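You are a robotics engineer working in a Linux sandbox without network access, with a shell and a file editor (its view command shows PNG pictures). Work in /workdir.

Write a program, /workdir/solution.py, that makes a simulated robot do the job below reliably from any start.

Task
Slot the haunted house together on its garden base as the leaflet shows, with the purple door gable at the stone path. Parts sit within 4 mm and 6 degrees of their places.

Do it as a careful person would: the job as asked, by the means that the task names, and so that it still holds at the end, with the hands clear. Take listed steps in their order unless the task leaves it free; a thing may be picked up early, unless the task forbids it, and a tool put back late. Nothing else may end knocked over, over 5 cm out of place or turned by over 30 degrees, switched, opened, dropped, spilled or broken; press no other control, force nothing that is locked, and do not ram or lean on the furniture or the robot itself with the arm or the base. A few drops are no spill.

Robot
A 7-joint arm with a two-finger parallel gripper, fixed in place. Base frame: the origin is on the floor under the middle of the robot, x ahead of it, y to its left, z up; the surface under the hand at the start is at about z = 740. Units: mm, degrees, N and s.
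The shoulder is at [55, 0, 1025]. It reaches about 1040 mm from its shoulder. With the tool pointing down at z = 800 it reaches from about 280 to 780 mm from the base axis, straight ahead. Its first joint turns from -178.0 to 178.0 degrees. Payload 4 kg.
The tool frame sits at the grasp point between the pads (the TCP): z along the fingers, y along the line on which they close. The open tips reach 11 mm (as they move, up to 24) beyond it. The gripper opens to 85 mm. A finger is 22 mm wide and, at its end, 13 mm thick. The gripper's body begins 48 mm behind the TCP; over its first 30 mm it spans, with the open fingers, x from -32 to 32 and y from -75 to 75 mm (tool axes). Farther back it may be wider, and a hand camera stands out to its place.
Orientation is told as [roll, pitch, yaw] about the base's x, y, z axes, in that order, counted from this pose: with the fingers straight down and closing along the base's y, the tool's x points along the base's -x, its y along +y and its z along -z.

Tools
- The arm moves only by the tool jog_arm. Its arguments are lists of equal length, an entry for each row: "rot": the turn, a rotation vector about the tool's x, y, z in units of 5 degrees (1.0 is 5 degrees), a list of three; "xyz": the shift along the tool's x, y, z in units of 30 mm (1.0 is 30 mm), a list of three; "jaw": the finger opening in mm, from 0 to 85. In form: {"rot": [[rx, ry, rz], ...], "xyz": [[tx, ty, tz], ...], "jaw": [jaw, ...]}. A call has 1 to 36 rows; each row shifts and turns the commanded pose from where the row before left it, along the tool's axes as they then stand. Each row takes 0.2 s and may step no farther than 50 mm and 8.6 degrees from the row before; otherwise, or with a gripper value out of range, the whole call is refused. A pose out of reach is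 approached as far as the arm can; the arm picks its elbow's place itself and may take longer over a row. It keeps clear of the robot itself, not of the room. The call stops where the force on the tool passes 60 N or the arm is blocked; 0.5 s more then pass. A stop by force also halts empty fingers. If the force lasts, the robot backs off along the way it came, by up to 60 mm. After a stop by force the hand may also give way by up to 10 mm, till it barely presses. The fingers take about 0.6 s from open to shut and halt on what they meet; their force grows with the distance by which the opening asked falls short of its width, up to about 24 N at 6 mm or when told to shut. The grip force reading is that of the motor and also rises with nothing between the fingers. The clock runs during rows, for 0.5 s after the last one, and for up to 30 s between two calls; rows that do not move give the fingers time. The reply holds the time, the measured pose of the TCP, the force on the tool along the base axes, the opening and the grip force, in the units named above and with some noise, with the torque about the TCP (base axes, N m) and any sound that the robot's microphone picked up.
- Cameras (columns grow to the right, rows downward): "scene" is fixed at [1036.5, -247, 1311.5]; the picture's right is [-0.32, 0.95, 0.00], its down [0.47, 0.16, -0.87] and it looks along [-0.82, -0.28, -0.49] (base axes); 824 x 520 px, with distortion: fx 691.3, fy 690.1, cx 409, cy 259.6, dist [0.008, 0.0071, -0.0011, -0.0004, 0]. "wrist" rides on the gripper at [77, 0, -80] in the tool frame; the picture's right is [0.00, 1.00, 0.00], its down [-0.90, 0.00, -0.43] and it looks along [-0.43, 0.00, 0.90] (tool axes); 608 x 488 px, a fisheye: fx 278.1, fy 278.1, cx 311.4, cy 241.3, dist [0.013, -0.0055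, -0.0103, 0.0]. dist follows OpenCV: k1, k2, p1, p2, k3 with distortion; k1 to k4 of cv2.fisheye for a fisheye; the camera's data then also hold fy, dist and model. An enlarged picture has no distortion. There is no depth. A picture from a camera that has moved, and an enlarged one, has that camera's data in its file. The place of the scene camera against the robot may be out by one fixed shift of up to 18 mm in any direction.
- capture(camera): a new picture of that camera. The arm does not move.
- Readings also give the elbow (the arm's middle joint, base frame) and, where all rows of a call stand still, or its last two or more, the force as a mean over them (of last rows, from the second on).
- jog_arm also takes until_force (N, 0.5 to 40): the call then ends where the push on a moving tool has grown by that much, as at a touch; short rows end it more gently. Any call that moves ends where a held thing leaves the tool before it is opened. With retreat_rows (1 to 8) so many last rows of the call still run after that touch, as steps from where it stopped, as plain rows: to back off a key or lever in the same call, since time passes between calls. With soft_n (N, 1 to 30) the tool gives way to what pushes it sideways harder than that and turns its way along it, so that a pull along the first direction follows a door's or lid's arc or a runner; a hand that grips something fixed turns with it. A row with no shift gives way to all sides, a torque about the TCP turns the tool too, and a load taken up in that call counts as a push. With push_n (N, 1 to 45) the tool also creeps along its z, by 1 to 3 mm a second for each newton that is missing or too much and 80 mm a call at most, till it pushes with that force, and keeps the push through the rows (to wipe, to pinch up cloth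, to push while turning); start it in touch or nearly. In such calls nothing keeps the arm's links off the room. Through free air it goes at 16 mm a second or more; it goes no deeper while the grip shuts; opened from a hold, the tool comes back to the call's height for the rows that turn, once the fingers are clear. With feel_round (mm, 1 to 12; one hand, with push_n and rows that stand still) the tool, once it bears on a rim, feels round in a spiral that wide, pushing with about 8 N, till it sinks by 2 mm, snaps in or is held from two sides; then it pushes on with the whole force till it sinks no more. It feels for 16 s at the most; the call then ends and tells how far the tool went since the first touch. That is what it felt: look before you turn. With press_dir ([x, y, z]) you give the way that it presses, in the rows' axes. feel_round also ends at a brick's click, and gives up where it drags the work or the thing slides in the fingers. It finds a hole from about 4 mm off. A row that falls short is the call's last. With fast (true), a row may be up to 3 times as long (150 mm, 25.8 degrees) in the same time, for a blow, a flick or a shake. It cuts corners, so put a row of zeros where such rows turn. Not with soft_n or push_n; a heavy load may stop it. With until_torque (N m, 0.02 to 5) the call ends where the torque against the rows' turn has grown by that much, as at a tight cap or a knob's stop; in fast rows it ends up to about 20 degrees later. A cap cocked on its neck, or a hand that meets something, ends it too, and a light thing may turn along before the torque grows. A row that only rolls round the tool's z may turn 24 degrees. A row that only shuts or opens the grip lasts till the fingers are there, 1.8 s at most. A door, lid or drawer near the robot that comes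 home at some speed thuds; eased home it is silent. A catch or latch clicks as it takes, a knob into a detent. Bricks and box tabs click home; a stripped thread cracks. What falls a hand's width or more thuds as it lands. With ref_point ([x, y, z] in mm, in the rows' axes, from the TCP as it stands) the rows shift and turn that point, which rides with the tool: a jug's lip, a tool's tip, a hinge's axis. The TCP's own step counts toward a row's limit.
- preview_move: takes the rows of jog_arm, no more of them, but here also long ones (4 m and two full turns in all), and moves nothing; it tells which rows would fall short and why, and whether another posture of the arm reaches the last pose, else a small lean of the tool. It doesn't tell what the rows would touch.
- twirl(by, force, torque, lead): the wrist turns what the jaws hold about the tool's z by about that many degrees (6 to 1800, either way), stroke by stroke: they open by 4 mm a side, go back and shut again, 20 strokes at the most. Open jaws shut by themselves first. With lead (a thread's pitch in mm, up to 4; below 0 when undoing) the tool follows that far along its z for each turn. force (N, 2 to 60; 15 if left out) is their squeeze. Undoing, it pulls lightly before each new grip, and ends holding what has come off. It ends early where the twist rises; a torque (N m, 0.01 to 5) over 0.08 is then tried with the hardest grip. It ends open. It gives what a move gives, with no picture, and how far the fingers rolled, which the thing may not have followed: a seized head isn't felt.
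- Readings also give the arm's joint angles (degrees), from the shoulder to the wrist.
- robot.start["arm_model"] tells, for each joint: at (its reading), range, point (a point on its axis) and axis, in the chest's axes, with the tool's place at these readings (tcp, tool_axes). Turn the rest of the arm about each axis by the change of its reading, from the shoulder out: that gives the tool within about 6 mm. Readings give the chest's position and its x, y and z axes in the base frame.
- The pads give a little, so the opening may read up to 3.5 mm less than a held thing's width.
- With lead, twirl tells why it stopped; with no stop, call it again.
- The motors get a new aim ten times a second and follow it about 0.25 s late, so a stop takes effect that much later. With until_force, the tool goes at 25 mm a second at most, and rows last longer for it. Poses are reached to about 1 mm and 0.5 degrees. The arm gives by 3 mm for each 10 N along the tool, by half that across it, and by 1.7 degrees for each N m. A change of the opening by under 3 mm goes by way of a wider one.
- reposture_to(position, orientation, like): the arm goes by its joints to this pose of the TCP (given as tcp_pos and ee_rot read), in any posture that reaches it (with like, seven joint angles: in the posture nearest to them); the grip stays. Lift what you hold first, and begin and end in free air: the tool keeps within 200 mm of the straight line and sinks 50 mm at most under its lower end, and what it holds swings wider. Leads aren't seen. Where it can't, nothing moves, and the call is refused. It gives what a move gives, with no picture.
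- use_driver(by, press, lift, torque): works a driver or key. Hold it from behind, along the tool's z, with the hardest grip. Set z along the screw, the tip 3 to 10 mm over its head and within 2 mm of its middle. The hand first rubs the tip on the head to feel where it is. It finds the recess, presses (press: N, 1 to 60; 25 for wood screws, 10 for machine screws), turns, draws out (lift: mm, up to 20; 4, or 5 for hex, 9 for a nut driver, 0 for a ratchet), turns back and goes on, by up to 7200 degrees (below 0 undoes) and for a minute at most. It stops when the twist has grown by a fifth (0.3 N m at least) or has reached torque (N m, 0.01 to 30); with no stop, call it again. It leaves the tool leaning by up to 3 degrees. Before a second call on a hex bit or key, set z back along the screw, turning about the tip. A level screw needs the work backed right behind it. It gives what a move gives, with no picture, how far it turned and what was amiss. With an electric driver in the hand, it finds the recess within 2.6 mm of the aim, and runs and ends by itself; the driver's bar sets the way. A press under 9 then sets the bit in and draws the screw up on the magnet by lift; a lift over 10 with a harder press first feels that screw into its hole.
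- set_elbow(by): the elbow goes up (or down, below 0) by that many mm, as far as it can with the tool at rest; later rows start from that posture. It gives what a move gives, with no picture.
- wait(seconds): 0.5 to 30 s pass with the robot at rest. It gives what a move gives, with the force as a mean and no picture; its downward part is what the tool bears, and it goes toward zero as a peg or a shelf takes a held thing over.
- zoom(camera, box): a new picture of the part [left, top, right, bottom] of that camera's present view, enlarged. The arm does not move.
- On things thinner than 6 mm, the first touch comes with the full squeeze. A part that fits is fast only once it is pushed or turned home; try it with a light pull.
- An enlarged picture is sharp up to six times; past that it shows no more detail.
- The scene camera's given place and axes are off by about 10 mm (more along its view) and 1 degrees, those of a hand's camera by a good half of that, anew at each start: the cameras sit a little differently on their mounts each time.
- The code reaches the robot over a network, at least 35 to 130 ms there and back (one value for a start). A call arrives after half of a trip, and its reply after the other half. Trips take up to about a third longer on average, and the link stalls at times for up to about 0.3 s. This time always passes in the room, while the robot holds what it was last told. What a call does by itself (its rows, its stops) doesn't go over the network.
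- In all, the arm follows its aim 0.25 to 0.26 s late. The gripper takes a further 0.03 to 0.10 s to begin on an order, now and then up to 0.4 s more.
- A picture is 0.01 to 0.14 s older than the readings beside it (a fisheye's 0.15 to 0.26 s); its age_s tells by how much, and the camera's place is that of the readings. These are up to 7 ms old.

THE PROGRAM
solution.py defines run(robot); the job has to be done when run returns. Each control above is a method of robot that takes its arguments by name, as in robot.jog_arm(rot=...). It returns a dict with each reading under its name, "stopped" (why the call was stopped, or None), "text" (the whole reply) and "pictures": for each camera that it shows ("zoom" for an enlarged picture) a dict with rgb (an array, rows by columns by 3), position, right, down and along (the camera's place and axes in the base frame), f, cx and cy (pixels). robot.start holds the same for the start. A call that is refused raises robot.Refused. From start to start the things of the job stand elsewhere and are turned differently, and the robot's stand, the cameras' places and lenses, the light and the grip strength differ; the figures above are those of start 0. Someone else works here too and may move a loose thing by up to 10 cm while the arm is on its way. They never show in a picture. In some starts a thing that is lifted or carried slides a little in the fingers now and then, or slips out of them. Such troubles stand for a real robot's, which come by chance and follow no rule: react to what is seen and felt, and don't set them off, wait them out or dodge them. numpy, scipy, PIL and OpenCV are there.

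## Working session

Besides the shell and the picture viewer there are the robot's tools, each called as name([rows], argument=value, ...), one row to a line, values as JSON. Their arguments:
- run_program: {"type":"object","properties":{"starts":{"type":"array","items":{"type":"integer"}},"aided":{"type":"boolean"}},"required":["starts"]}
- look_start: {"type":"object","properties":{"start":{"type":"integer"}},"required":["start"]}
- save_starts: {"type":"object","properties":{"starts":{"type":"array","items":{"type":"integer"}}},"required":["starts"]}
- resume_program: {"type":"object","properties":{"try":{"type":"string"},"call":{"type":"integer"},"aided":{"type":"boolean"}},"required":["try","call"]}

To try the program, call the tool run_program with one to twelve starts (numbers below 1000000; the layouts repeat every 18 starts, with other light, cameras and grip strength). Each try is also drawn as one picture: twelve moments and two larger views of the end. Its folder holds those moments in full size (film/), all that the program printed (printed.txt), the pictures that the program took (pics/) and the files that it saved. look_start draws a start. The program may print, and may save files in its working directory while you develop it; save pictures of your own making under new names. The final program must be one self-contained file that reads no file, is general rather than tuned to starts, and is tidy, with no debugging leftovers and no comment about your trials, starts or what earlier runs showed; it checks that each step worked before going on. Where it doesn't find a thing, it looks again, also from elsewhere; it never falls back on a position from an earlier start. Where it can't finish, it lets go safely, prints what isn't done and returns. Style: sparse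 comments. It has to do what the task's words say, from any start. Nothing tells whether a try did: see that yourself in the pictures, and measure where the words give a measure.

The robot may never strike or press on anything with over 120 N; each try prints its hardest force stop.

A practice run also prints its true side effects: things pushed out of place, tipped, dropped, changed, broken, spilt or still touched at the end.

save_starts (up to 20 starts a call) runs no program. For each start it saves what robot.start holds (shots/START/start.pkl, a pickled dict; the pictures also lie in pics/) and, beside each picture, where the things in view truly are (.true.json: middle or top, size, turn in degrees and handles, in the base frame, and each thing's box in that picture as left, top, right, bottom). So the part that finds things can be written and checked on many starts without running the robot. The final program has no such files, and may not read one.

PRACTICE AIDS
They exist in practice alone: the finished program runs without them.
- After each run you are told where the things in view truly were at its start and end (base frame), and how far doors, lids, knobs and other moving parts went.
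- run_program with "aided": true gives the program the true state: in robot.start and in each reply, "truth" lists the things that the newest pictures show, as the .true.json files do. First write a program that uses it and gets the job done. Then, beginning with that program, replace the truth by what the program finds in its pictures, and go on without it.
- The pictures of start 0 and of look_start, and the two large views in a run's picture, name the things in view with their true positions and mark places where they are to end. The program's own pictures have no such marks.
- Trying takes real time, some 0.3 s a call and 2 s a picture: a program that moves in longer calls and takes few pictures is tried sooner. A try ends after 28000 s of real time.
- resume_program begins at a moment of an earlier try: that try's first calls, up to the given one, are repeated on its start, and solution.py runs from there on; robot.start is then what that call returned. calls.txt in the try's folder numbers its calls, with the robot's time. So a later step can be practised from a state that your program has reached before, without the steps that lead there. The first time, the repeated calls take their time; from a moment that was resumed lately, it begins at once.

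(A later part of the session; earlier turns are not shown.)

```bash
cd /workdir; cat dev/arm.py; cat dev/tail.py; cat dev/mk.py; cat dev/head.py
```

```text
# ---------------------------------------------------------------- moving

DOWN = pose(turn=(180, 0, 0))
REACH = 730.0
GIVE = np.array([0.15, 0.15, 0.3])


class Trouble(Exception):
    """A step did not work."""


class Stuck(Trouble):
    """A step did not work, and another try would not help."""


def tilt_of(T):
    return np.degrees(np.arccos(np.clip(-T[2, 2], -1, 1)))


def upward(T):
    """A frame at the tool whose y is the tool's and whose z is as near to straight up as the pads allow."""
    x = np.cross(T[:3, 1], (0, 0, 1))
    frame = T.copy()
    frame[:3, 0], frame[:3, 2] = x / norm(x), np.cross(x / norm(x), T[:3, 1])
    return frame


def lifted(T, height):
    return pose(height * upward(T)[:3, 2]) @ T


class Arm:
    def __init__(self, robot):
        self.robot, self.now = robot, robot.start
        self.offset = np.zeros(3)
        self.jaw = min(85.0, self.now['opening'])
        self.aim = self.T
        model = self.now['arm_model']
        self.shoulder = np.array([*model['point'][0][:2], 0]) + self.now['chest position']
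        self.hand = norm(np.subtract(model['tcp'], model['point'][5]))
        self.links = norm(np.diff(model['point'][1::2], axis=0))
        self.lens = inv(self.T) @ View(self.now['pictures']['wrist'], None).given

    @property
    def T(self):
        """The measured pose of the tool, in the frame in which the wrist camera's place is given."""
        T = pose(self.now['tcp_pos'] + self.offset)
        T[:3, :3] = Rotation.from_euler('xyz', self.now['ee_rot'], degrees=True).as_matrix() @ np.diag([-1, 1, -1])
        return T

    def align(self, tools, lenses):
        """Separates the camera's place on the hand from the offset between the two readings."""
        A = np.vstack([np.c_[T[:3, :3], np.eye(3)] for T in tools] + [np.c_[np.zeros((3, 3)), 0.1 * np.eye(3)]])
        b = np.concatenate([L[:3, 3] - T[:3, 3] for T, L in zip(tools, lenses)] + [np.zeros(3)])
        x = np.linalg.lstsq(A, b, rcond=None)[0]
        self.lens[:3, 3] = x[:3]
        self.offset = self.offset + x[3:]
        self.aim = pose(x[3:]) @ self.aim

    def stretch(self, T):
        return norm(T[:3, 3] - self.hand * T[:3, 2] - self.shoulder)

    def bend(self, T):
        """The angle between the forearm and the tool, with the elbow up."""
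        wrist = T[:3, 3] - self.hand * T[:3, 2] - self.shoulder
        upper, fore, span = *self.links, norm(wrist)
        slope = np.arcsin(wrist[2] / span) - np.arccos(np.clip((span ** 2 + fore ** 2 - upper ** 2) / (2 * span * fore), -1, 1))
        return np.degrees(np.arccos(np.r_[np.cos(slope) * wrist[:2] / norm(wrist[:2]), np.sin(slope)] @ T[:3, 2]))

    def twist(self, T):
        """How far the wrist is rolled from having the camera on the far side."""
        return wrap(bearing(T[:, 1]) + 90 - bearing(T[:3, 3] - self.shoulder))

    def drawn_in(self, T, limit=REACH - 8):
        """T, brought towards the robot as far as the arm's length and the wrist's bend demand."""
        wrist = T[:3, 3] - self.hand * T[:3, 2] - self.shoulder
        inward = np.r_[-wrist[:2] / norm(wrist[:2]), 0]
        T = pose(inward * max(norm(wrist[:2]) - np.sqrt(max(limit ** 2 - wrist[2] ** 2, 0)), 0)) @ T
        while self.bend(T) > 114 and self.stretch(T) > 400:
            T = pose(2 * inward) @ T
        return T

    def rows(self, poses):
        steps = [inv(a) @ b for a, b in zip([self.aim] + poses, poses)]
        return dict(rot=[(turn_of(s) / 5).tolist() for s in steps], xyz=[(s[:3, 3] / 30).tolist() for s in steps],
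                    jaw=[float(self.jaw)] * len(steps))

    def can_pass(self, poses):
        legs = [self.path(a, b, 200, eased=False) for a, b in zip([self.aim] + poses, poses)]
        try:
            reply = self.robot.preview_move(**self.rows([T for leg in legs for T in leg[::-1][::len(leg) // 6 + 1][::-1]]))
        except self.robot.Refused:
            return False
        print('    preview', reply['text'][:150])  #DEBUG
        return 'fall short' not in reply['text']

    def jog(self, poses, **options):
        """Runs through these poses. Returns why it stopped, if it did."""
        for k in range(0, len(poses), 36):
            chain = [self.aim] + poses[k:k + 36]
            self.now = self.robot.jog_arm(**self.rows(chain[1:]), **options)
            stop, self.aim = self.now['stopped'], chain[-1]
            if not stop and 'out of reach' in self.now['text']:
                stop = 'at the limit of its reach'
            if 'push_n' in options:
                self.aim = self.T @ pose(-GIVE * (self.now['contact_force'] @ self.T[:3, :3]))
            elif stop and 'as much as was asked' in stop:
                line = np.linspace(chain[0][:3, 3], chain[-1][:3, 3], 1000)
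                self.aim = pose(line[norm(line - self.T[:3, 3]).argmin()] - self.aim[:3, 3]) @ self.aim
            elif stop or norm(self.T[:3, 3] - self.aim[:3, 3]) > 8:
                self.aim = self.T
            if stop:
                return stop
        return None

    def path(self, a, b, step, eased=True):
        """Poses from a to b, rolling the way that keeps the wrist off its stop."""
        swing = self.twist(b) - self.twist(a) + wrap(bearing(b[:3, 3] - self.shoulder) - bearing(a[:3, 3] - self.shoulder))
        rest = turn_of(inv(a) @ flat(0, 0, 0, -swing) @ b)
        n = max(norm(b[:3, 3] - a[:3, 3]) / step, (abs(swing) + norm(rest)) / 8)
        n = int(n * 1.25 + 3 if eased else n + 1)
        speed = np.minimum(1, np.minimum(np.arange(n) + 0.3, np.arange(n)[::-1] + 0.1) / 1.7) if eased else np.ones(n)
        poses = []
        for t in np.cumsum(speed) / speed.sum():
            T = flat(0, 0, 0, t * swing) @ a @ pose(turn=t * rest)
            T[:3, 3] = a[:3, 3] + t * (b[:3, 3] - a[:3, 3])
            poses.append(T)
        return poses

    def follow(self, poses):
        stop = self.jog(poses + poses[-1:])
        if stop:
            raise Trouble('the arm was ' + stop)

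    def move(self, T, step=30):
        self.follow(self.path(self.aim, T, step))

    def travel(self, T):
        """Rises to the height of T and goes across, or goes across first if T is lower."""
        rise = T[2, 3] - self.aim[2, 3]
        corner = raised(self.aim, rise) if rise > 0 else raised(T, -rise)
        legs = [(self.aim, corner), (corner, T)] if abs(rise) > 4 else [(self.aim, T)]
        limit = max(REACH - 8, min(self.stretch(self.aim), REACH), min(self.stretch(T), REACH))
        self.follow([self.drawn_in(P, limit) for a, b in legs for P in self.path(a, b, 40)])

    def creep(self, T, force, step=5):
        """Goes straight to T unless something is touched first. Returns whether it was."""
        stop = self.jog(self.path(self.aim, T, step, eased=False), until_force=force)
        if stop and 'as much as was asked' not in stop:
            raise Trouble('the arm was ' + stop)
        return bool(stop)

    def settle(self, T, point=(0, 0, 0), within=0.6, tries=8):
        """Brings a point that rides with the tool to where T puts it."""
        for attempt in range(tries):
            askew = inv(T) @ self.T
            askew[:3, 3] = 0
            goal = T if norm(turn_of(askew)) > 0.6 else T @ pose(point - carry(askew, point))
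            miss = carry(self.T, point) - carry(T, point)
            if norm(turn_of(askew)) < 0.6 and norm(miss[:2]) < within * (1 + attempt / 8) and abs(miss[2]) < 1.5:
                return
            if attempt:
                slip = inv(self.aim) @ self.T
                self.aim = self.aim @ pose(0.5 * slip[:3, 3], turn_of(slip) * (abs(turn_of(slip)) > 0.33))
            if self.jog(self.path(self.aim, goal, 5, eased=False) + [goal @ pose((0, 0, 0.02))], until_force=5):
                return

    def straighten(self):
        """Leaves a posture with the shoulder thrown back or the elbow swung out."""
        joints = self.now['joint angles']
        if joints[1] < 0 or abs(joints[2]) > 50:
            way = bearing(self.T[:3, 3] - self.shoulder)
            T = flat(*self.shoulder[:2], 1080, way) @ flat(420, 0, 0) @ DOWN
            turn = Rotation.from_matrix(T[:3, :3] @ np.diag([-1, 1, -1])).as_euler('xyz', degrees=True)
            try:
                self.now = self.robot.reposture_to(position=T[:3, 3].tolist(), orientation=turn.tolist(),
                                                   like=[float(way), 15, 0, 85, 0, 80, 0])
                self.aim = self.T
            except self.robot.Refused as refusal:
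                print('Keeping the first posture:', refusal)

    def grip(self, opening):
        self.jaw = opening
        self.jog([self.aim])
        return self.now['opening']




# ======== debugging only
import base64, pickle, time, traceback, zlib
np.set_printoptions(suppress=True, linewidth=200)
_LOG, _TXT, _JOB = [], [], []
_OPT = dict(OPTIONS)


def _pack(j):
    index = lambda t: 'arm' if t is j.arm else things.index(t) if t is not None else None
    things = j.world + [p for p in j.parts if p not in j.world]
    place = lambda p: p and (index(p.stand), p.local, p.depth, p.stage)
    return dict(mount=j.wrist.mount, cast=j.wrist.cast, T=j.arm.T, opening=j.arm.now['opening'],
                arm={k: v for k, v in j.arm.__dict__.items() if k not in ('robot', 'now')},
                whole={k: v for k, v in j.whole.picture.items() if k != 'rgb'}, shape=j.whole.rgb.shape,
                things=[(t.kind, t.local, index(t.parent), t in j.world, (index(t.rack), t.slot, t.stage, t.fallen, t.misses) if isinstance(t, Part) else None) for t in things],
                table=j.table, back=j.back, lost=index(j.lost), held=index(j.held), grasp=j.grasp and tuple(j.grasp), origin=place(j.origin), first_hold=j.first_hold)


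def _unpack(s, robot):
    j = Job.__new__(Job)
    j.robot, j.wrist, j.arm = robot, Camera(), Arm.__new__(Arm)
    j.arm.__dict__.update(s['arm'], robot=robot, now=robot.start)
    j.wrist.mount, j.wrist.cast, j.chance = s['mount'], s['cast'], np.random.default_rng(0)
    j.whole = View(dict(s['whole'], rgb=np.zeros(s['shape'])), j.wrist)
    things = [Part(k, l) if extra else Thing(k, l) for k, l, _, _, extra in s['things']]
    get = lambda i: j.arm if i == 'arm' else things[i] if i is not None else None
    place = lambda p: p and Place(get(p[0]), *p[1:])
    for t, (_, _, parent, _, extra) in zip(things, s['things']):
        t.parent = get(parent)
        if extra:
            t.rack, t.slot, t.stage, t.fallen, t.misses = get(extra[0]), *(list(extra[1:]) + [0])[:4]
            t.misses = t.misses if isinstance(t.misses, int) else 0
            t.stage = min(t.stage, LOOSE)
    j.world, j.parts = [t for t, r in zip(things, s['things']) if r[3]], [t for t in things if isinstance(t, Part)]
    j.base, j.table, j.back, j.lost, j.held = things[0], s['table'], s['back'], get(s['lost']), get(s['held'])
    j.grasp, j.origin, j.first_hold = s['grasp'] and Grasp(*s['grasp']), place(s['origin']), s['first_hold']
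    for k, v in _OPT.get('attrs', {}).items():
        setattr(j, k, v)
    return j


class _Spy:
    def __init__(self, robot):
        self._r, self.start, self.Refused, self.n, self.last = robot, robot.start, robot.Refused, _OPT.get('n', 0), robot.start

    def __getattr__(self, name):
        def call(**kw):
            state = pickle.dumps(_pack(_JOB[-1]))
            r = getattr(self._r, name)(**kw)
            self.n += 1
            if 'tcp_pos' in r:
                self.last = r
            if r.get('stopped') and 'as much as was asked' not in r['stopped']:
                print('    !!', r['stopped'])
            for line in r['text'].split('\n'):
                if any(w in line for w in ('sound', 'heard', 'micro', 'thud', 'click')):
                    print('    !!', self.n, line[:250])
            _LOG.append(dict(state=state, n=self.n, name=name, kw=kw, last={k: v for k, v in self.last.items() if k not in ('pictures', 'text', 'truth')}, text=r['text'],
                             truth=r.get('truth'), jpg=[cv2.imencode('.jpg', p['rgb'][..., ::-1], [cv2.IMWRITE_JPEG_QUALITY, 93, cv2.IMWRITE_JPEG_SAMPLING_FACTOR, cv2.IMWRITE_JPEG_SAMPLING_FACTOR_444])[1] for p in r.get('pictures', {}).values()], pic={c: {k: v for k, v in p.items() if k != 'rgb'} for c, p in r.get('pictures', {}).items()}))
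            return r
        return call


_NAMES = {'tree': 'bare tree', 'side': 'house side', 'roof': 'house roof'}


def hook(job, p):
    truth = _LOG[-1]['truth'] if _LOG else None
    mid = carry(p.T, p.middle)
    ts = [t for t in truth or [] if t['name'] == _NAMES.get(p.kind, p.kind)]
    if ts:
        t = min(ts, key=lambda t: norm(mid - t['centre']))
        d = (mid - job.arm.offset - t['centre']) @ p.T[:3, :3]
        tilt = np.degrees(np.arccos(min(1, p.T[2, 2])))
        print('     truth: est-true', d.round(1), 'tilt est/true', round(tilt, 1), t['tilt'], '<<<<<' if norm(d) > 2.2 or abs(tilt - t['tilt']) > 1.6 else '')


_print = print
_spy = None


def print(*a):
    line = f'[{_spy.n if _spy else 0} {_spy.last.get("t", 0) if _spy else 0:.0f}s] ' + ' '.join(str(x) for x in a)
    _TXT.append(line)
    if _OPT.get('loud') or str(a[0]).startswith(('Setback', 'Setting', 'Stopped', 'Not in', 'The house', 'DROP')):
        _print(line)


def _sabotage(job):
    """Practice drops: lets go of a part at a chosen point."""
    drops = _OPT.get('drops')
    if not drops:
        return
    key = tuple(np.round(job.base.T[:2, 3]))
    rng = np.random.default_rng(int(abs(job.wrist.mount[0, 3]) * 1e4) + _OPT.get('seed', 0))
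    kinds = [drops[rng.integers(len(drops))]] if _OPT.get('one') else list(drops)
    for kind in _OPT.get('skip', []):
        STEPS.remove(kind)
    if _OPT.get('one') == 'only':
        STEPS[:] = {'window gable': STEPS[:1], 'door gable': STEPS[:2], 'side': STEPS[:4], 'roof': STEPS[:5]}.get(kinds[0], kinds)
    insert = job.insert

    def dropping(place):
        part, arm = job.held, job.arm
        if part.kind in kinds and place.stage == SEATED:
            kinds.remove(part.kind)
            a, b = arm.aim, place.stand.T @ place.local @ inv(part.local)
            legs = [(a, job.over(a)), (job.over(a), job.over(b)), (job.over(b), raised(b, place.depth + 12))]
            leg, t = _OPT.get('leg', rng.choice(3, p=(.25, .6, .15))), _OPT.get('t', rng.uniform(0.1, 0.9))
            for p, q in legs[:leg]:
                arm.travel(q)
            p, q = legs[leg]
            out = np.r_[(q[:2, 3] - arm.shoulder[:2]) / norm(q[:2, 3] - arm.shoulder[:2]), 0] * _OPT.get('out', 0)
            path = [arm.drawn_in(P) for P in arm.path(arm.aim, pose(out) @ q @ pose(turn=rng.normal(0, 2.5, 3)), 40)]
            k = int(t * len(path))
            rows = arm.rows(path[:k + 3])
            rows['jaw'][k:] = [12.0 + job.grasp.width] * len(rows['jaw'][k:])
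            arm.now, arm.aim, arm.jaw = job.robot.jog_arm(**rows), path[:k + 3][-1], 12 + job.grasp.width
            print('DROP', part.kind, leg, round(t, 2), carry(part.T, (0, 0, 0)).round())
            arm.jog([arm.aim] * 3)
            arm.grip(0)
            job.check_grip()
        return insert(place)
    job.insert = dropping

    count = {}

    def skipping(name):
        f = getattr(job, name)

        def g(part):
            try:
                count[id(part)] = count.get(id(part), 0) + 1
                if count[id(part)] > 9:
                    raise Stuck('debug cap')
                return f(part)
            except Stuck as trouble:
                kind = part.kind
                gone = {'window gable': [kind, 'side', 'roof'], 'door gable': [kind, 'side', 'roof'], 'side': [kind, 'roof']}.get(kind, [kind])
                STEPS[:] = [k for k in STEPS if k not in gone]
                job.lost = None
                print('DROP gave up', kind)
                raise Trouble(str(trouble))
        setattr(job, name, g)
    skipping('locate'), skipping('drag')


_init, _survey = Job.__init__, Job.survey


def _new_init(self, robot):
    _JOB.append(self)
    if 'state' in _OPT:
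        self.__dict__.update(_unpack(pickle.loads(zlib.decompress(base64.b64decode(_OPT['state']))), robot).__dict__)
        self.arm.aim = self.arm.T
    else:
        _init(self, robot)


def _new_survey(self):
    if 'state' not in _OPT:
        _survey(self)
    if 'steps' in _OPT:
        STEPS[:] = _OPT['steps']
    globals().update(_OPT.get('globals', {}))
    _sabotage(self)


Job.__init__, Job.survey = _new_init, _new_survey
_run = run


def run(robot):
    global _spy
    _spy = _Spy(robot)
    t = time.time()
    try:
        _run(_spy)
    except Exception:
        print('Stopped', traceback.format_exc())
    finally:
        for k in range(0, len(_LOG), 300):
            pickle.dump([(e['n'], e.pop('jpg')) for e in _LOG[k:k + 300]], open(f'jpg{k // 300}.pkl', 'wb'))
        pickle.dump(_LOG, open('log.pkl', 'wb'))
        open('dbg.txt', 'w').write('\n'.join(_TXT) + '\n')
        _print('real', round(time.time() - t), 'cpu', round(time.process_time()))
#!/usr/bin/env python3
"""mk.py final | mk.py "dict(...)" [run call]"""
import sys,glob,pickle,zlib,base64,py_compile
src='\n\n'.join(open(f'/workdir/dev/{f}.py').read().strip()+'\n' for f in ('vision','arm','job'))
a=sys.argv[1:]
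if a and a[0]=='final': src=''.join(l for l in src.splitlines(True) if '#DEBUG' not in l)
else:
    opt=eval(a[0]) if a else {}
    if len(a)>1:
        d=a[1] if '/' in a[1] else sorted(glob.glob(f'/workdir/runs/{a[1]}*'),key=len)[0]; L={e['n']:e for e in pickle.load(open(d+'/log.pkl','rb'))}
        n=int(a[2]); opt.update(n=n,state=base64.b64encode(zlib.compress(L[n+1]['state'])).decode())
    src+=open('/workdir/dev/tail.py').read().replace('OPTIONS',repr(opt))
open('/workdir/solution.py','w').write(src); py_compile.compile('/workdir/solution.py',doraise=True)
import numpy as np, cv2, pickle, time
from scipy.spatial.transform import Rotation as Rot
R0=np.diag([-1.,1,-1])
np.set_printoptions(suppress=True,linewidth=200)
def pose(r): return np.array(r['tcp_pos'],float), Rot.from_euler('xyz',r['ee_rot'],degrees=True).as_matrix()@R0
def Rz(a): return Rot.from_euler('z',a,degrees=True).as_matrix()
def Ry(a): return Rot.from_euler('y',a,degrees=True).as_matrix()
def Rx(a): return Rot.from_euler('x',a,degrees=True).as_matrix()
class A:
    def __init__(s,robot): s.r=robot; s.last=robot.start; s.jaw=85; s.log=[]
    def go(s,p,R,still=2,step=35,tag='go',**kw):
        p0,Q=pose(s.last); p=np.array(p,float)
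        rv=Rot.from_matrix(Q.T@R).as_rotvec()
        n=int(max(1,np.ceil(np.linalg.norm(p-p0)/step),np.ceil(np.degrees(np.linalg.norm(rv))/7)))
        xyz=[];rot=[]
        for i in range(n):
            xyz.append((Q.T@(p-p0)/n/30).tolist()); rot.append((np.degrees(rv)/n/5).tolist()); Q=Q@Rot.from_rotvec(rv/n).as_matrix()
        xyz+=[[0,0,0]]*still; rot+=[[0,0,0]]*still
        s.last=s.r.jog_arm(rot=rot,xyz=xyz,jaw=[s.jaw]*len(rot),**kw)
        s.show(tag,p,R)
    def show(s,tag,p,R):
        q,Q=pose(s.last); l=s.last
        print(tag,l['t'],np.round(p,1),'err',(q-p).round(2),np.degrees(Rot.from_matrix(Q@R.T).as_rotvec()).round(2),l['stopped'],'F',l['contact_force'],l['ft_torque'],l['opening'],l['gripper_force'],l['joint angles'],[k for k in l if 'sound' in k and l[k]])
    def grip(s,w):
        s.jaw=w; s.last=s.r.jog_arm(rot=[[0,0,0]],xyz=[[0,0,0]],jaw=[w]); s.show('grip',*pose(s.last))
    def zoom(s,cam,box,tag=''):
        r=s.r.zoom(camera=cam,box=[float(b) for b in box]); s.log.append((tag,s.last,r['pictures']['zoom'])); return r
    def cap(s,cam,tag=''):
        r=s.r.capture(camera=cam); s.log.append((tag,s.last,r['pictures'][cam])); return r
    def scene_at(s,X,rad,tag):
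        p=s.r.start['pictures']['scene']; d=X-p['position']; z=d@p['along']
        u=p['cx']+p['f']*(d@p['right'])/z; v=p['cy']+p['f']*(d@p['down'])/z; h=rad*p['f']/z
        s.zoom('scene',[max(0,u-h),max(0,v-h),min(823,u+h),min(519,v+h)],tag)
```

```bash
cd /workdir; cat dev/vision.py | sed -n 1,330p
```

```text
"""Slots the haunted house together on its garden base."""
from collections import namedtuple
from functools import cache
from itertools import dropwhile, product
from operator import itemgetter

import cv2
import numpy as np
from scipy.ndimage import gaussian_filter, map_coordinates
from scipy.spatial.transform import Rotation


# ---------------------------------------------------------------- poses

def pose(at=(0, 0, 0), turn=(0, 0, 0)):
    T = np.eye(4)
    T[:3, :3] = Rotation.from_rotvec(turn, degrees=True).as_matrix()
    T[:3, 3] = at
    return T


def flat(x, y, z, yaw=0):
    return pose((x, y, z), (0, 0, yaw))


def carry(T, points):
    return np.asarray(points, float) @ T[:3, :3].T + T[:3, 3]


def inv(T):
    return np.linalg.inv(T)


def turn_of(T):
    return Rotation.from_matrix(T[:3, :3]).as_rotvec(degrees=True)


def vector_of(T):
    return np.r_[T[:3, 3], turn_of(T)]


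def alike(a, b):
    change = vector_of(inv(a) @ b)
    return norm(change[:3]) < 6 and norm(change[3:]) < 4


def bearing(v):
    return np.degrees(np.arctan2(v[1], v[0]))


def raised(T, height):
    return pose((0, 0, height)) @ T


def wrap(angle):
    return (angle + 180) % 360 - 180


def norm(v):
    return np.linalg.norm(v, axis=-1)


# ---------------------------------------------------------------- the kit

def tint(rgb):
    """Log colour as two chroma values and a brightness."""
    r, g, b = np.moveaxis(np.log(np.asarray(rgb, np.float32) + 10), -1, 0)
    return np.stack([r - g, b - g, (r + g + b) / 3], -1)


# Two values: as the colour looks on a plate that stands, and on one that lies.
PALETTE = dict(green=[(85, 125, 70)], wood=[(190, 135, 88)], pumpkin=[(225, 100, 45)], stone=[(200, 188, 170)],
               rim=[(38, 32, 22), (76, 62, 50)], slate=[(52, 48, 52)], cap=[(72, 66, 70)], brick=[(115, 45, 30)],
               grey=[(54, 55, 46), (115, 115, 117)], purple=[(48, 33, 52), (100, 73, 131)],
               orange=[(88, 46, 14), (183, 107, 47)], white=[(110, 98, 76), (196, 198, 183)],
               bark=[(41, 28, 15), (82, 65, 52)], yellow=[(118, 103, 30), (200, 190, 75)],
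               black=[(25, 22, 16), (43, 41, 40)])
COLOUR = {name: i for i, name in enumerate(PALETTE)}
SHEEN = 45
TINTS = tint([(shades[0], shades[-1], np.add(shades[-1], SHEEN)) for shades in PALETTE.values()])
SPREAD = np.array([0.13, 0.18, 0.45], np.float32)
UPRIGHT = pose(turn=(90, 0, 0))


def mirrored(half):
    return np.array(half + [(-x, y) for x, y in half[::-1] if x], float)


def rounded(a, b, r):
    return np.array([((a - r) * sx + r * np.cos(t), (b - r) * sy + r * np.sin(t))
                     for k, (sx, sy) in enumerate([(1, 1), (-1, 1), (-1, -1), (1, -1)])
                     for t in np.radians(90 * k + np.arange(4) * 30)])


def oblong(x0, x1, y0, y1):
    return np.array([(x0, y0), (x1, y0), (x1, y1), (x0, y1)], float)


def within(outline, points):
    a, b = outline, np.roll(outline, -1, 0)
    x, y = points[:, :1], points[:, 1:2]
    rise = np.where(b[:, 1] == a[:, 1], 1e-9, b[:, 1] - a[:, 1])
    cut = ((a[:, 1] > y) != (b[:, 1] > y)) & (x < a[:, 0] + (y - a[:, 1]) * (b[:, 0] - a[:, 0]) / rise)
    return cut.sum(1) % 2 == 1


def grid(outline, step, inset=4):
    low, high = outline.min(0), outline.max(0)
    xs, ys = (np.linspace(a + inset, b - inset, int((b - a) / step) + 1) for a, b in zip(low, high))
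    points = np.array([(x, y) for x in xs for y in ys])
    return points[within(outline, points)]


class Prism:
    """An anticlockwise outline drawn out from low to high along the z of its frame."""

    def __init__(self, outline, low, high, face=None, rim=None, frame=np.eye(4), holes=(), step=3.0):
        self.outline, self.low, self.high, self.face, self.rim, self.frame = outline, low, high, face, rim, frame
        rows, up = [], np.array([0, 0, 1.0])
        for loop in [outline] + [hole[::-1] for hole in holes]:
            sides = np.roll(loop, -1, 0) - loop
            headings = np.array([bearing(side) for side in sides])
            bends = abs(wrap(headings - np.roll(headings, 1)))
            for a, b, *ends in zip(loop, loop + sides, bends, np.roll(bends, -1)):
                length = norm(b - a)
                along = np.r_[(b - a) / length, 0]
                out = np.cross(along, up)
                n = int(round(length / step)) if length > 2 else 0
                for k in range(n):
                    for z, sign in ((low, -1), (high, 1)):
                        p = np.r_[a + (b - a) * (k + 0.5) / n, z]
                        if face:
                            rows.append([*p, *along, *-out, *up * sign, COLOUR[face], 8])
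                        if rim:
                            rows.append([*p, *along, *-up * sign, *out, COLOUR[rim], high - low])
                n = max(3, int((high - low) / step)) if rim else 0
                for k in range(n):
                    for end, sign, bend in zip((a, b), (1, -1), ends):
                        p = np.r_[end, low + (high - low) * (k + 1) / (n + 1)]
                        if bend > 32:
                            rows.append([*p, *up, *along * sign, *out, COLOUR[rim], length])
        # A row: point, tangent, way into its surface, that surface's normal, colour and breadth.
        self.edges = placed(frame, np.array(rows, float).reshape(-1, 14))

    def skin(self):
        rim = np.vstack([np.linspace(a, b, int(norm(b - a) / 3) + 2) for a, b in zip(self.outline, np.roll(self.outline, -1, 0))])
        layers = [(grid(self.outline, 3, 1), z) for z in (self.low, self.high)]
        layers += [(rim, z) for z in np.linspace(self.low, self.high, int((self.high - self.low) / 4.1) + 2)]
        return carry(self.frame, np.vstack([np.c_[points, np.full(len(points), z)] for points, z in layers]))

    def tiles(self, size):
        """Rows of point, normal times area, and colour that cover the coloured surfaces."""
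        rows, depth, loop = [], self.high - self.low, np.vstack([self.outline, self.outline[:1]])
        if self.face:
            points = grid(self.outline, size, min(size / 3, 5))
            area = cv2.contourArea(self.outline.astype(np.float32)) / len(points)
            rows += [(*p, z, 0, 0, sign * area, COLOUR[self.face]) for p in points
                     for z, sign in ((self.low, -1), (self.high, 1))]
        if self.rim:
            way = np.r_[0, np.cumsum(norm(np.diff(loop, axis=0)))]
            stops, n = np.linspace(0, way[-1], 2 * max(int(way[-1] / size), 8) + 1), int(depth / size) + 1
            ring = np.c_[np.interp(stops, way, loop[:, 0]), np.interp(stops, way, loop[:, 1])]
            rows += [(*p, self.low + depth * (k + 0.5) / n, dy, -dx, 0, COLOUR[self.rim])
                     for p, (dx, dy) in zip(ring[1::2], np.diff(ring[::2], axis=0) * depth / n) for k in range(n)]
        rows = np.array(rows)
        return np.c_[carry(self.frame, rows[:, :3]), rows[:, 3:6] @ self.frame[:3, :3].T, rows[:, 6]]

    def hides(self, T, points, eye):
        back = inv(T @ self.frame)
        p = carry(back, points)
        ray = carry(back, eye) - p
        rise = np.where(abs(ray[:, 2]) < 1e-6, 1e-6, ray[:, 2])
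        t = np.sort(np.c_[self.low - p[:, 2], self.high - p[:, 2]] / rise[:, None], 1).clip(0, 1)
        some = np.flatnonzero(t[:, 1] > t[:, 0])
        start = p[some, :2] + t[some, :1] * ray[some, :2]
        span = ((t[some, 1:] - t[some, :1]) * ray[some, :2])[:, None]
        side = np.roll(self.outline, -1, 0) - self.outline
        gap = self.outline - start[:, None]
        det = span[..., 0] * side[:, 1] - span[..., 1] * side[:, 0] + 1e-12
        u = (gap[..., 0] * side[:, 1] - gap[..., 1] * side[:, 0]) / det
        v = (gap[..., 0] * span[..., 1] - gap[..., 1] * span[..., 0]) / det
        hidden = np.zeros(len(p), bool)
        hidden[some] = ((u > 0) & (u < 1) & (v > 0) & (v < 1)).any(1) | within(self.outline, start)
        return hidden


def placed(T, edges):
    moved = edges.copy()
    moved[:, :12] = (edges[:, :12].reshape(-1, 4, 3) @ T[:3, :3].T).reshape(-1, 12)
    moved[:, :3] += T[:3, 3]
    return moved


def plate(half, colour):
    return [Prism(mirrored(half), -2, 2, colour, 'rim', UPRIGHT, step=2.5)]


def tab(w):
    return [(w - 2.1, -11.5), (w, -9.2), (w, 0)]


GABLE = tab(20) + [(55, 0), (55, 62), (47, 70.7), (44.3, 66), (44.3, 35), (39.7, 35), (39.7, 75.7), (37.5, 81.1), (0, 122)]
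SIDE = [(33, 0), (35.6, 6), (35.6, 35.4), (40.4, 35.4), (40.4, 6), (43, 0), (51, 0), (51, 70)]
GHOST = tab(11) + [(17, 0), (15.7, 21.7), (22, 28), (23, 33), (20, 34), (15.2, 31.6), (14.2, 44.2), (12.6, 48.2),
                   (10, 51.6), (5.5, 54.5), (0, 55.6)]
TREE = tab(11) + [(14, 0), (7, 12.2), (6.6, 35.5), (20, 47), (26, 64), (24, 65), (17, 51.1), (6.5, 44), (6.2, 60),
                  (18, 77), (17, 81), (6.1, 68.3), (6, 76), (0, 92)]
ROOF = [(0, 66.1), (60.6, 0), (62.8, 2.1), (0, 70.5), (-62.8, 2.1), (-60.6, 0)]
SLOTS = {'window gable': (-28, 56, 20), 'door gable': (-28, -20, 20), 'ghost': (60, -48, 11), 'tree': (68, 30, 11)}
# What is printed on the plates: colour, middle and half size.
PRINTS = {'window gable': [('yellow', 0, 55, 12, 16)],
          'door gable': [('yellow', -23, 55, 7, 9), ('yellow', 23, 55, 7, 9), ('yellow', 0, 83, 9, 9), ('black', 0, 21, 12, 21)],
          'side': [('yellow', -16, 40, 9, 12), ('yellow', 16, 40, 9, 12)],
          'ghost': [('black', -5.5, 41, 3, 4), ('black', 5.5, 41, 3, 4), ('black', 0, 31, 3, 4)]}
THICK, PLAY = 16.0, 0.8

SHAPES = {
    'base': [Prism(rounded(100, 75, 10), -THICK, 0, 'green',
                   holes=[oblong(x - w - 1.5, x + w + 1.5, y - 3.4, y + 3.4) for x, y, w in SLOTS.values()])],
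    'rack': [Prism(rounded(61, 95, 6), -THICK, 0, 'wood', step=4)],
    'window gable': plate(GABLE, 'grey'),
    'door gable': plate(GABLE, 'purple'),
    'side': plate(SIDE, 'orange'),
    'ghost': plate(GHOST, 'white'),
    'tree': plate(TREE, 'bark'),
    'roof': [Prism(np.array(ROOF), -52, 52, None, 'slate', UPRIGHT),
             Prism(oblong(-9, 9, -9, 9), 61, 94.8, None, 'brick'),
             Prism(oblong(-10, 10, -10, 10), 94.8, 97.3, 'cap')],
}


class Thing:
    """A body whose pose is kept relative to whatever it stands in."""

    def __init__(self, kind, local, parent=None):
        self.kind, self.local, self.parent = kind, local, parent
        self.prisms = SHAPES[kind]
        self.corners = np.vstack([carry(p.frame, np.c_[p.outline, np.full(len(p.outline), z)])
                                  for p in self.prisms for z in (p.low, p.high)])
        self.middle = (self.corners.min(0) + self.corners.max(0)) / 2
        self.skin = np.vstack([prism.skin() for prism in self.prisms])

    @property
    def T(self):
        return self.parent.T @ self.local if self.parent else self.local

    @property
    def hinge(self):
        """A level frame in the middle of the thing."""
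        return pose(carry(self.T, self.middle))

    def put(self, T, parent):
        self.local, self.parent = (inv(parent.T) @ T if parent else T), parent


class Relief:
    """The height of the highest thing over each spot of the table."""

    def __init__(self, things, centre, floor):
        self.corner, self.map = centre[:2] - 700, np.full((700, 700), floor, np.float32)
        for thing in things:
            points = carry(thing.T, thing.skin)
            np.maximum.at(self.map, self.cells(points), points[:, 2])
        self.map = cv2.dilate(self.map, np.ones((3, 3)))

    def cells(self, points):
        return tuple(np.moveaxis(((points[..., :2] - self.corner) / 2).astype(int).clip(0, 699), -1, 0))

    def gaps(self, points):
        return points[..., 2] - self.map[self.cells(points)]


def tip_of(opening):
    return 25 - 13 * (opening / 85) ** 2


def hand_shape(tool, opening):
    """The fingers and the palm as blocks that hide things."""
    gap, tip = opening / 2, tip_of(opening)
    blocks = [Prism(oblong(-34, 34, -75, 75), -120, -46)]
    for near, far, x, z in ((0.2, 9, 12.5, tip), (5, 19, 15, tip - 3), (4, 42, 21, tip - 24)):
        blocks += [Prism(oblong(-x, x, gap + near, gap + far), -50, z),
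                   Prism(oblong(-x, x, -gap - far, -gap - near), -50, z)]
    return [(block, tool) for block in blocks]


@cache
def hand_points(opening):
    """Points that fill the fingers, knuckles, palm, camera and wrist, in the tool's frame."""
    gap, tip, span = opening / 2, tip_of(opening), min(opening / 2 + 46, 75)
    boxes = [((-11, 11), (gap, gap + 12), (-20, tip)), ((-11, 11), (-gap - 12, -gap), (-20, tip)),
             ((-20, 20), (-span, span), (-60, -20)), ((-29, 29), (-40, 40), (-80, -48)),
             ((35, 95), (-45, 45), (-95, -70)), ((-45, 45), (-30, 30), (-250, -100))]
    return np.vstack([np.stack(np.meshgrid(*(np.linspace(a, b, 2 + int((b - a) / 8)) for a, b in box)), -1).reshape(-1, 3)
                      for box in boxes])


# ---------------------------------------------------------------- seeing

class Camera:
    def __init__(self):
        self.mount = np.eye(4)
        self.cast = np.zeros(3, np.float32)


class View:
    def __init__(self, picture, camera, blockers=()):
        self.picture, self.camera, self.blockers = picture, camera, list(blockers)
        self.rgb = picture['rgb'].astype(np.float32)
        self.size = np.array(self.rgb.shape[1::-1])
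        self.given = np.eye(4)
        axes = np.stack([picture['right'], picture['down'], picture['along']], 1)
        self.given[:3, :3] = Rotation.from_matrix(axes).as_matrix()
        self.given[:3, 3] = picture['position']

    @property
    def T(self):
        return self.given @ self.camera.mount

    def project(self, points, T=None):
        pic = self.picture
        q = carry(inv(self.T if T is None else T), points)
        xy = q[..., :2] / np.maximum(q[..., 2:], 1e-3)
        r2 = (xy ** 2).sum(-1, keepdims=True) + 1e-12
        if pic.get('model') == 'fisheye':
            a = np.arctan(np.sqrt(r2))
            xy = xy * a * (1 + sum(k * a ** (2 * i + 2) for i, k in enumerate(pic['dist']))) / np.sqrt(r2)
            xy = np.where(a > 1.1, 99, xy)
        elif 'dist' in pic:
            k1, k2 = pic['dist'][:2]
```

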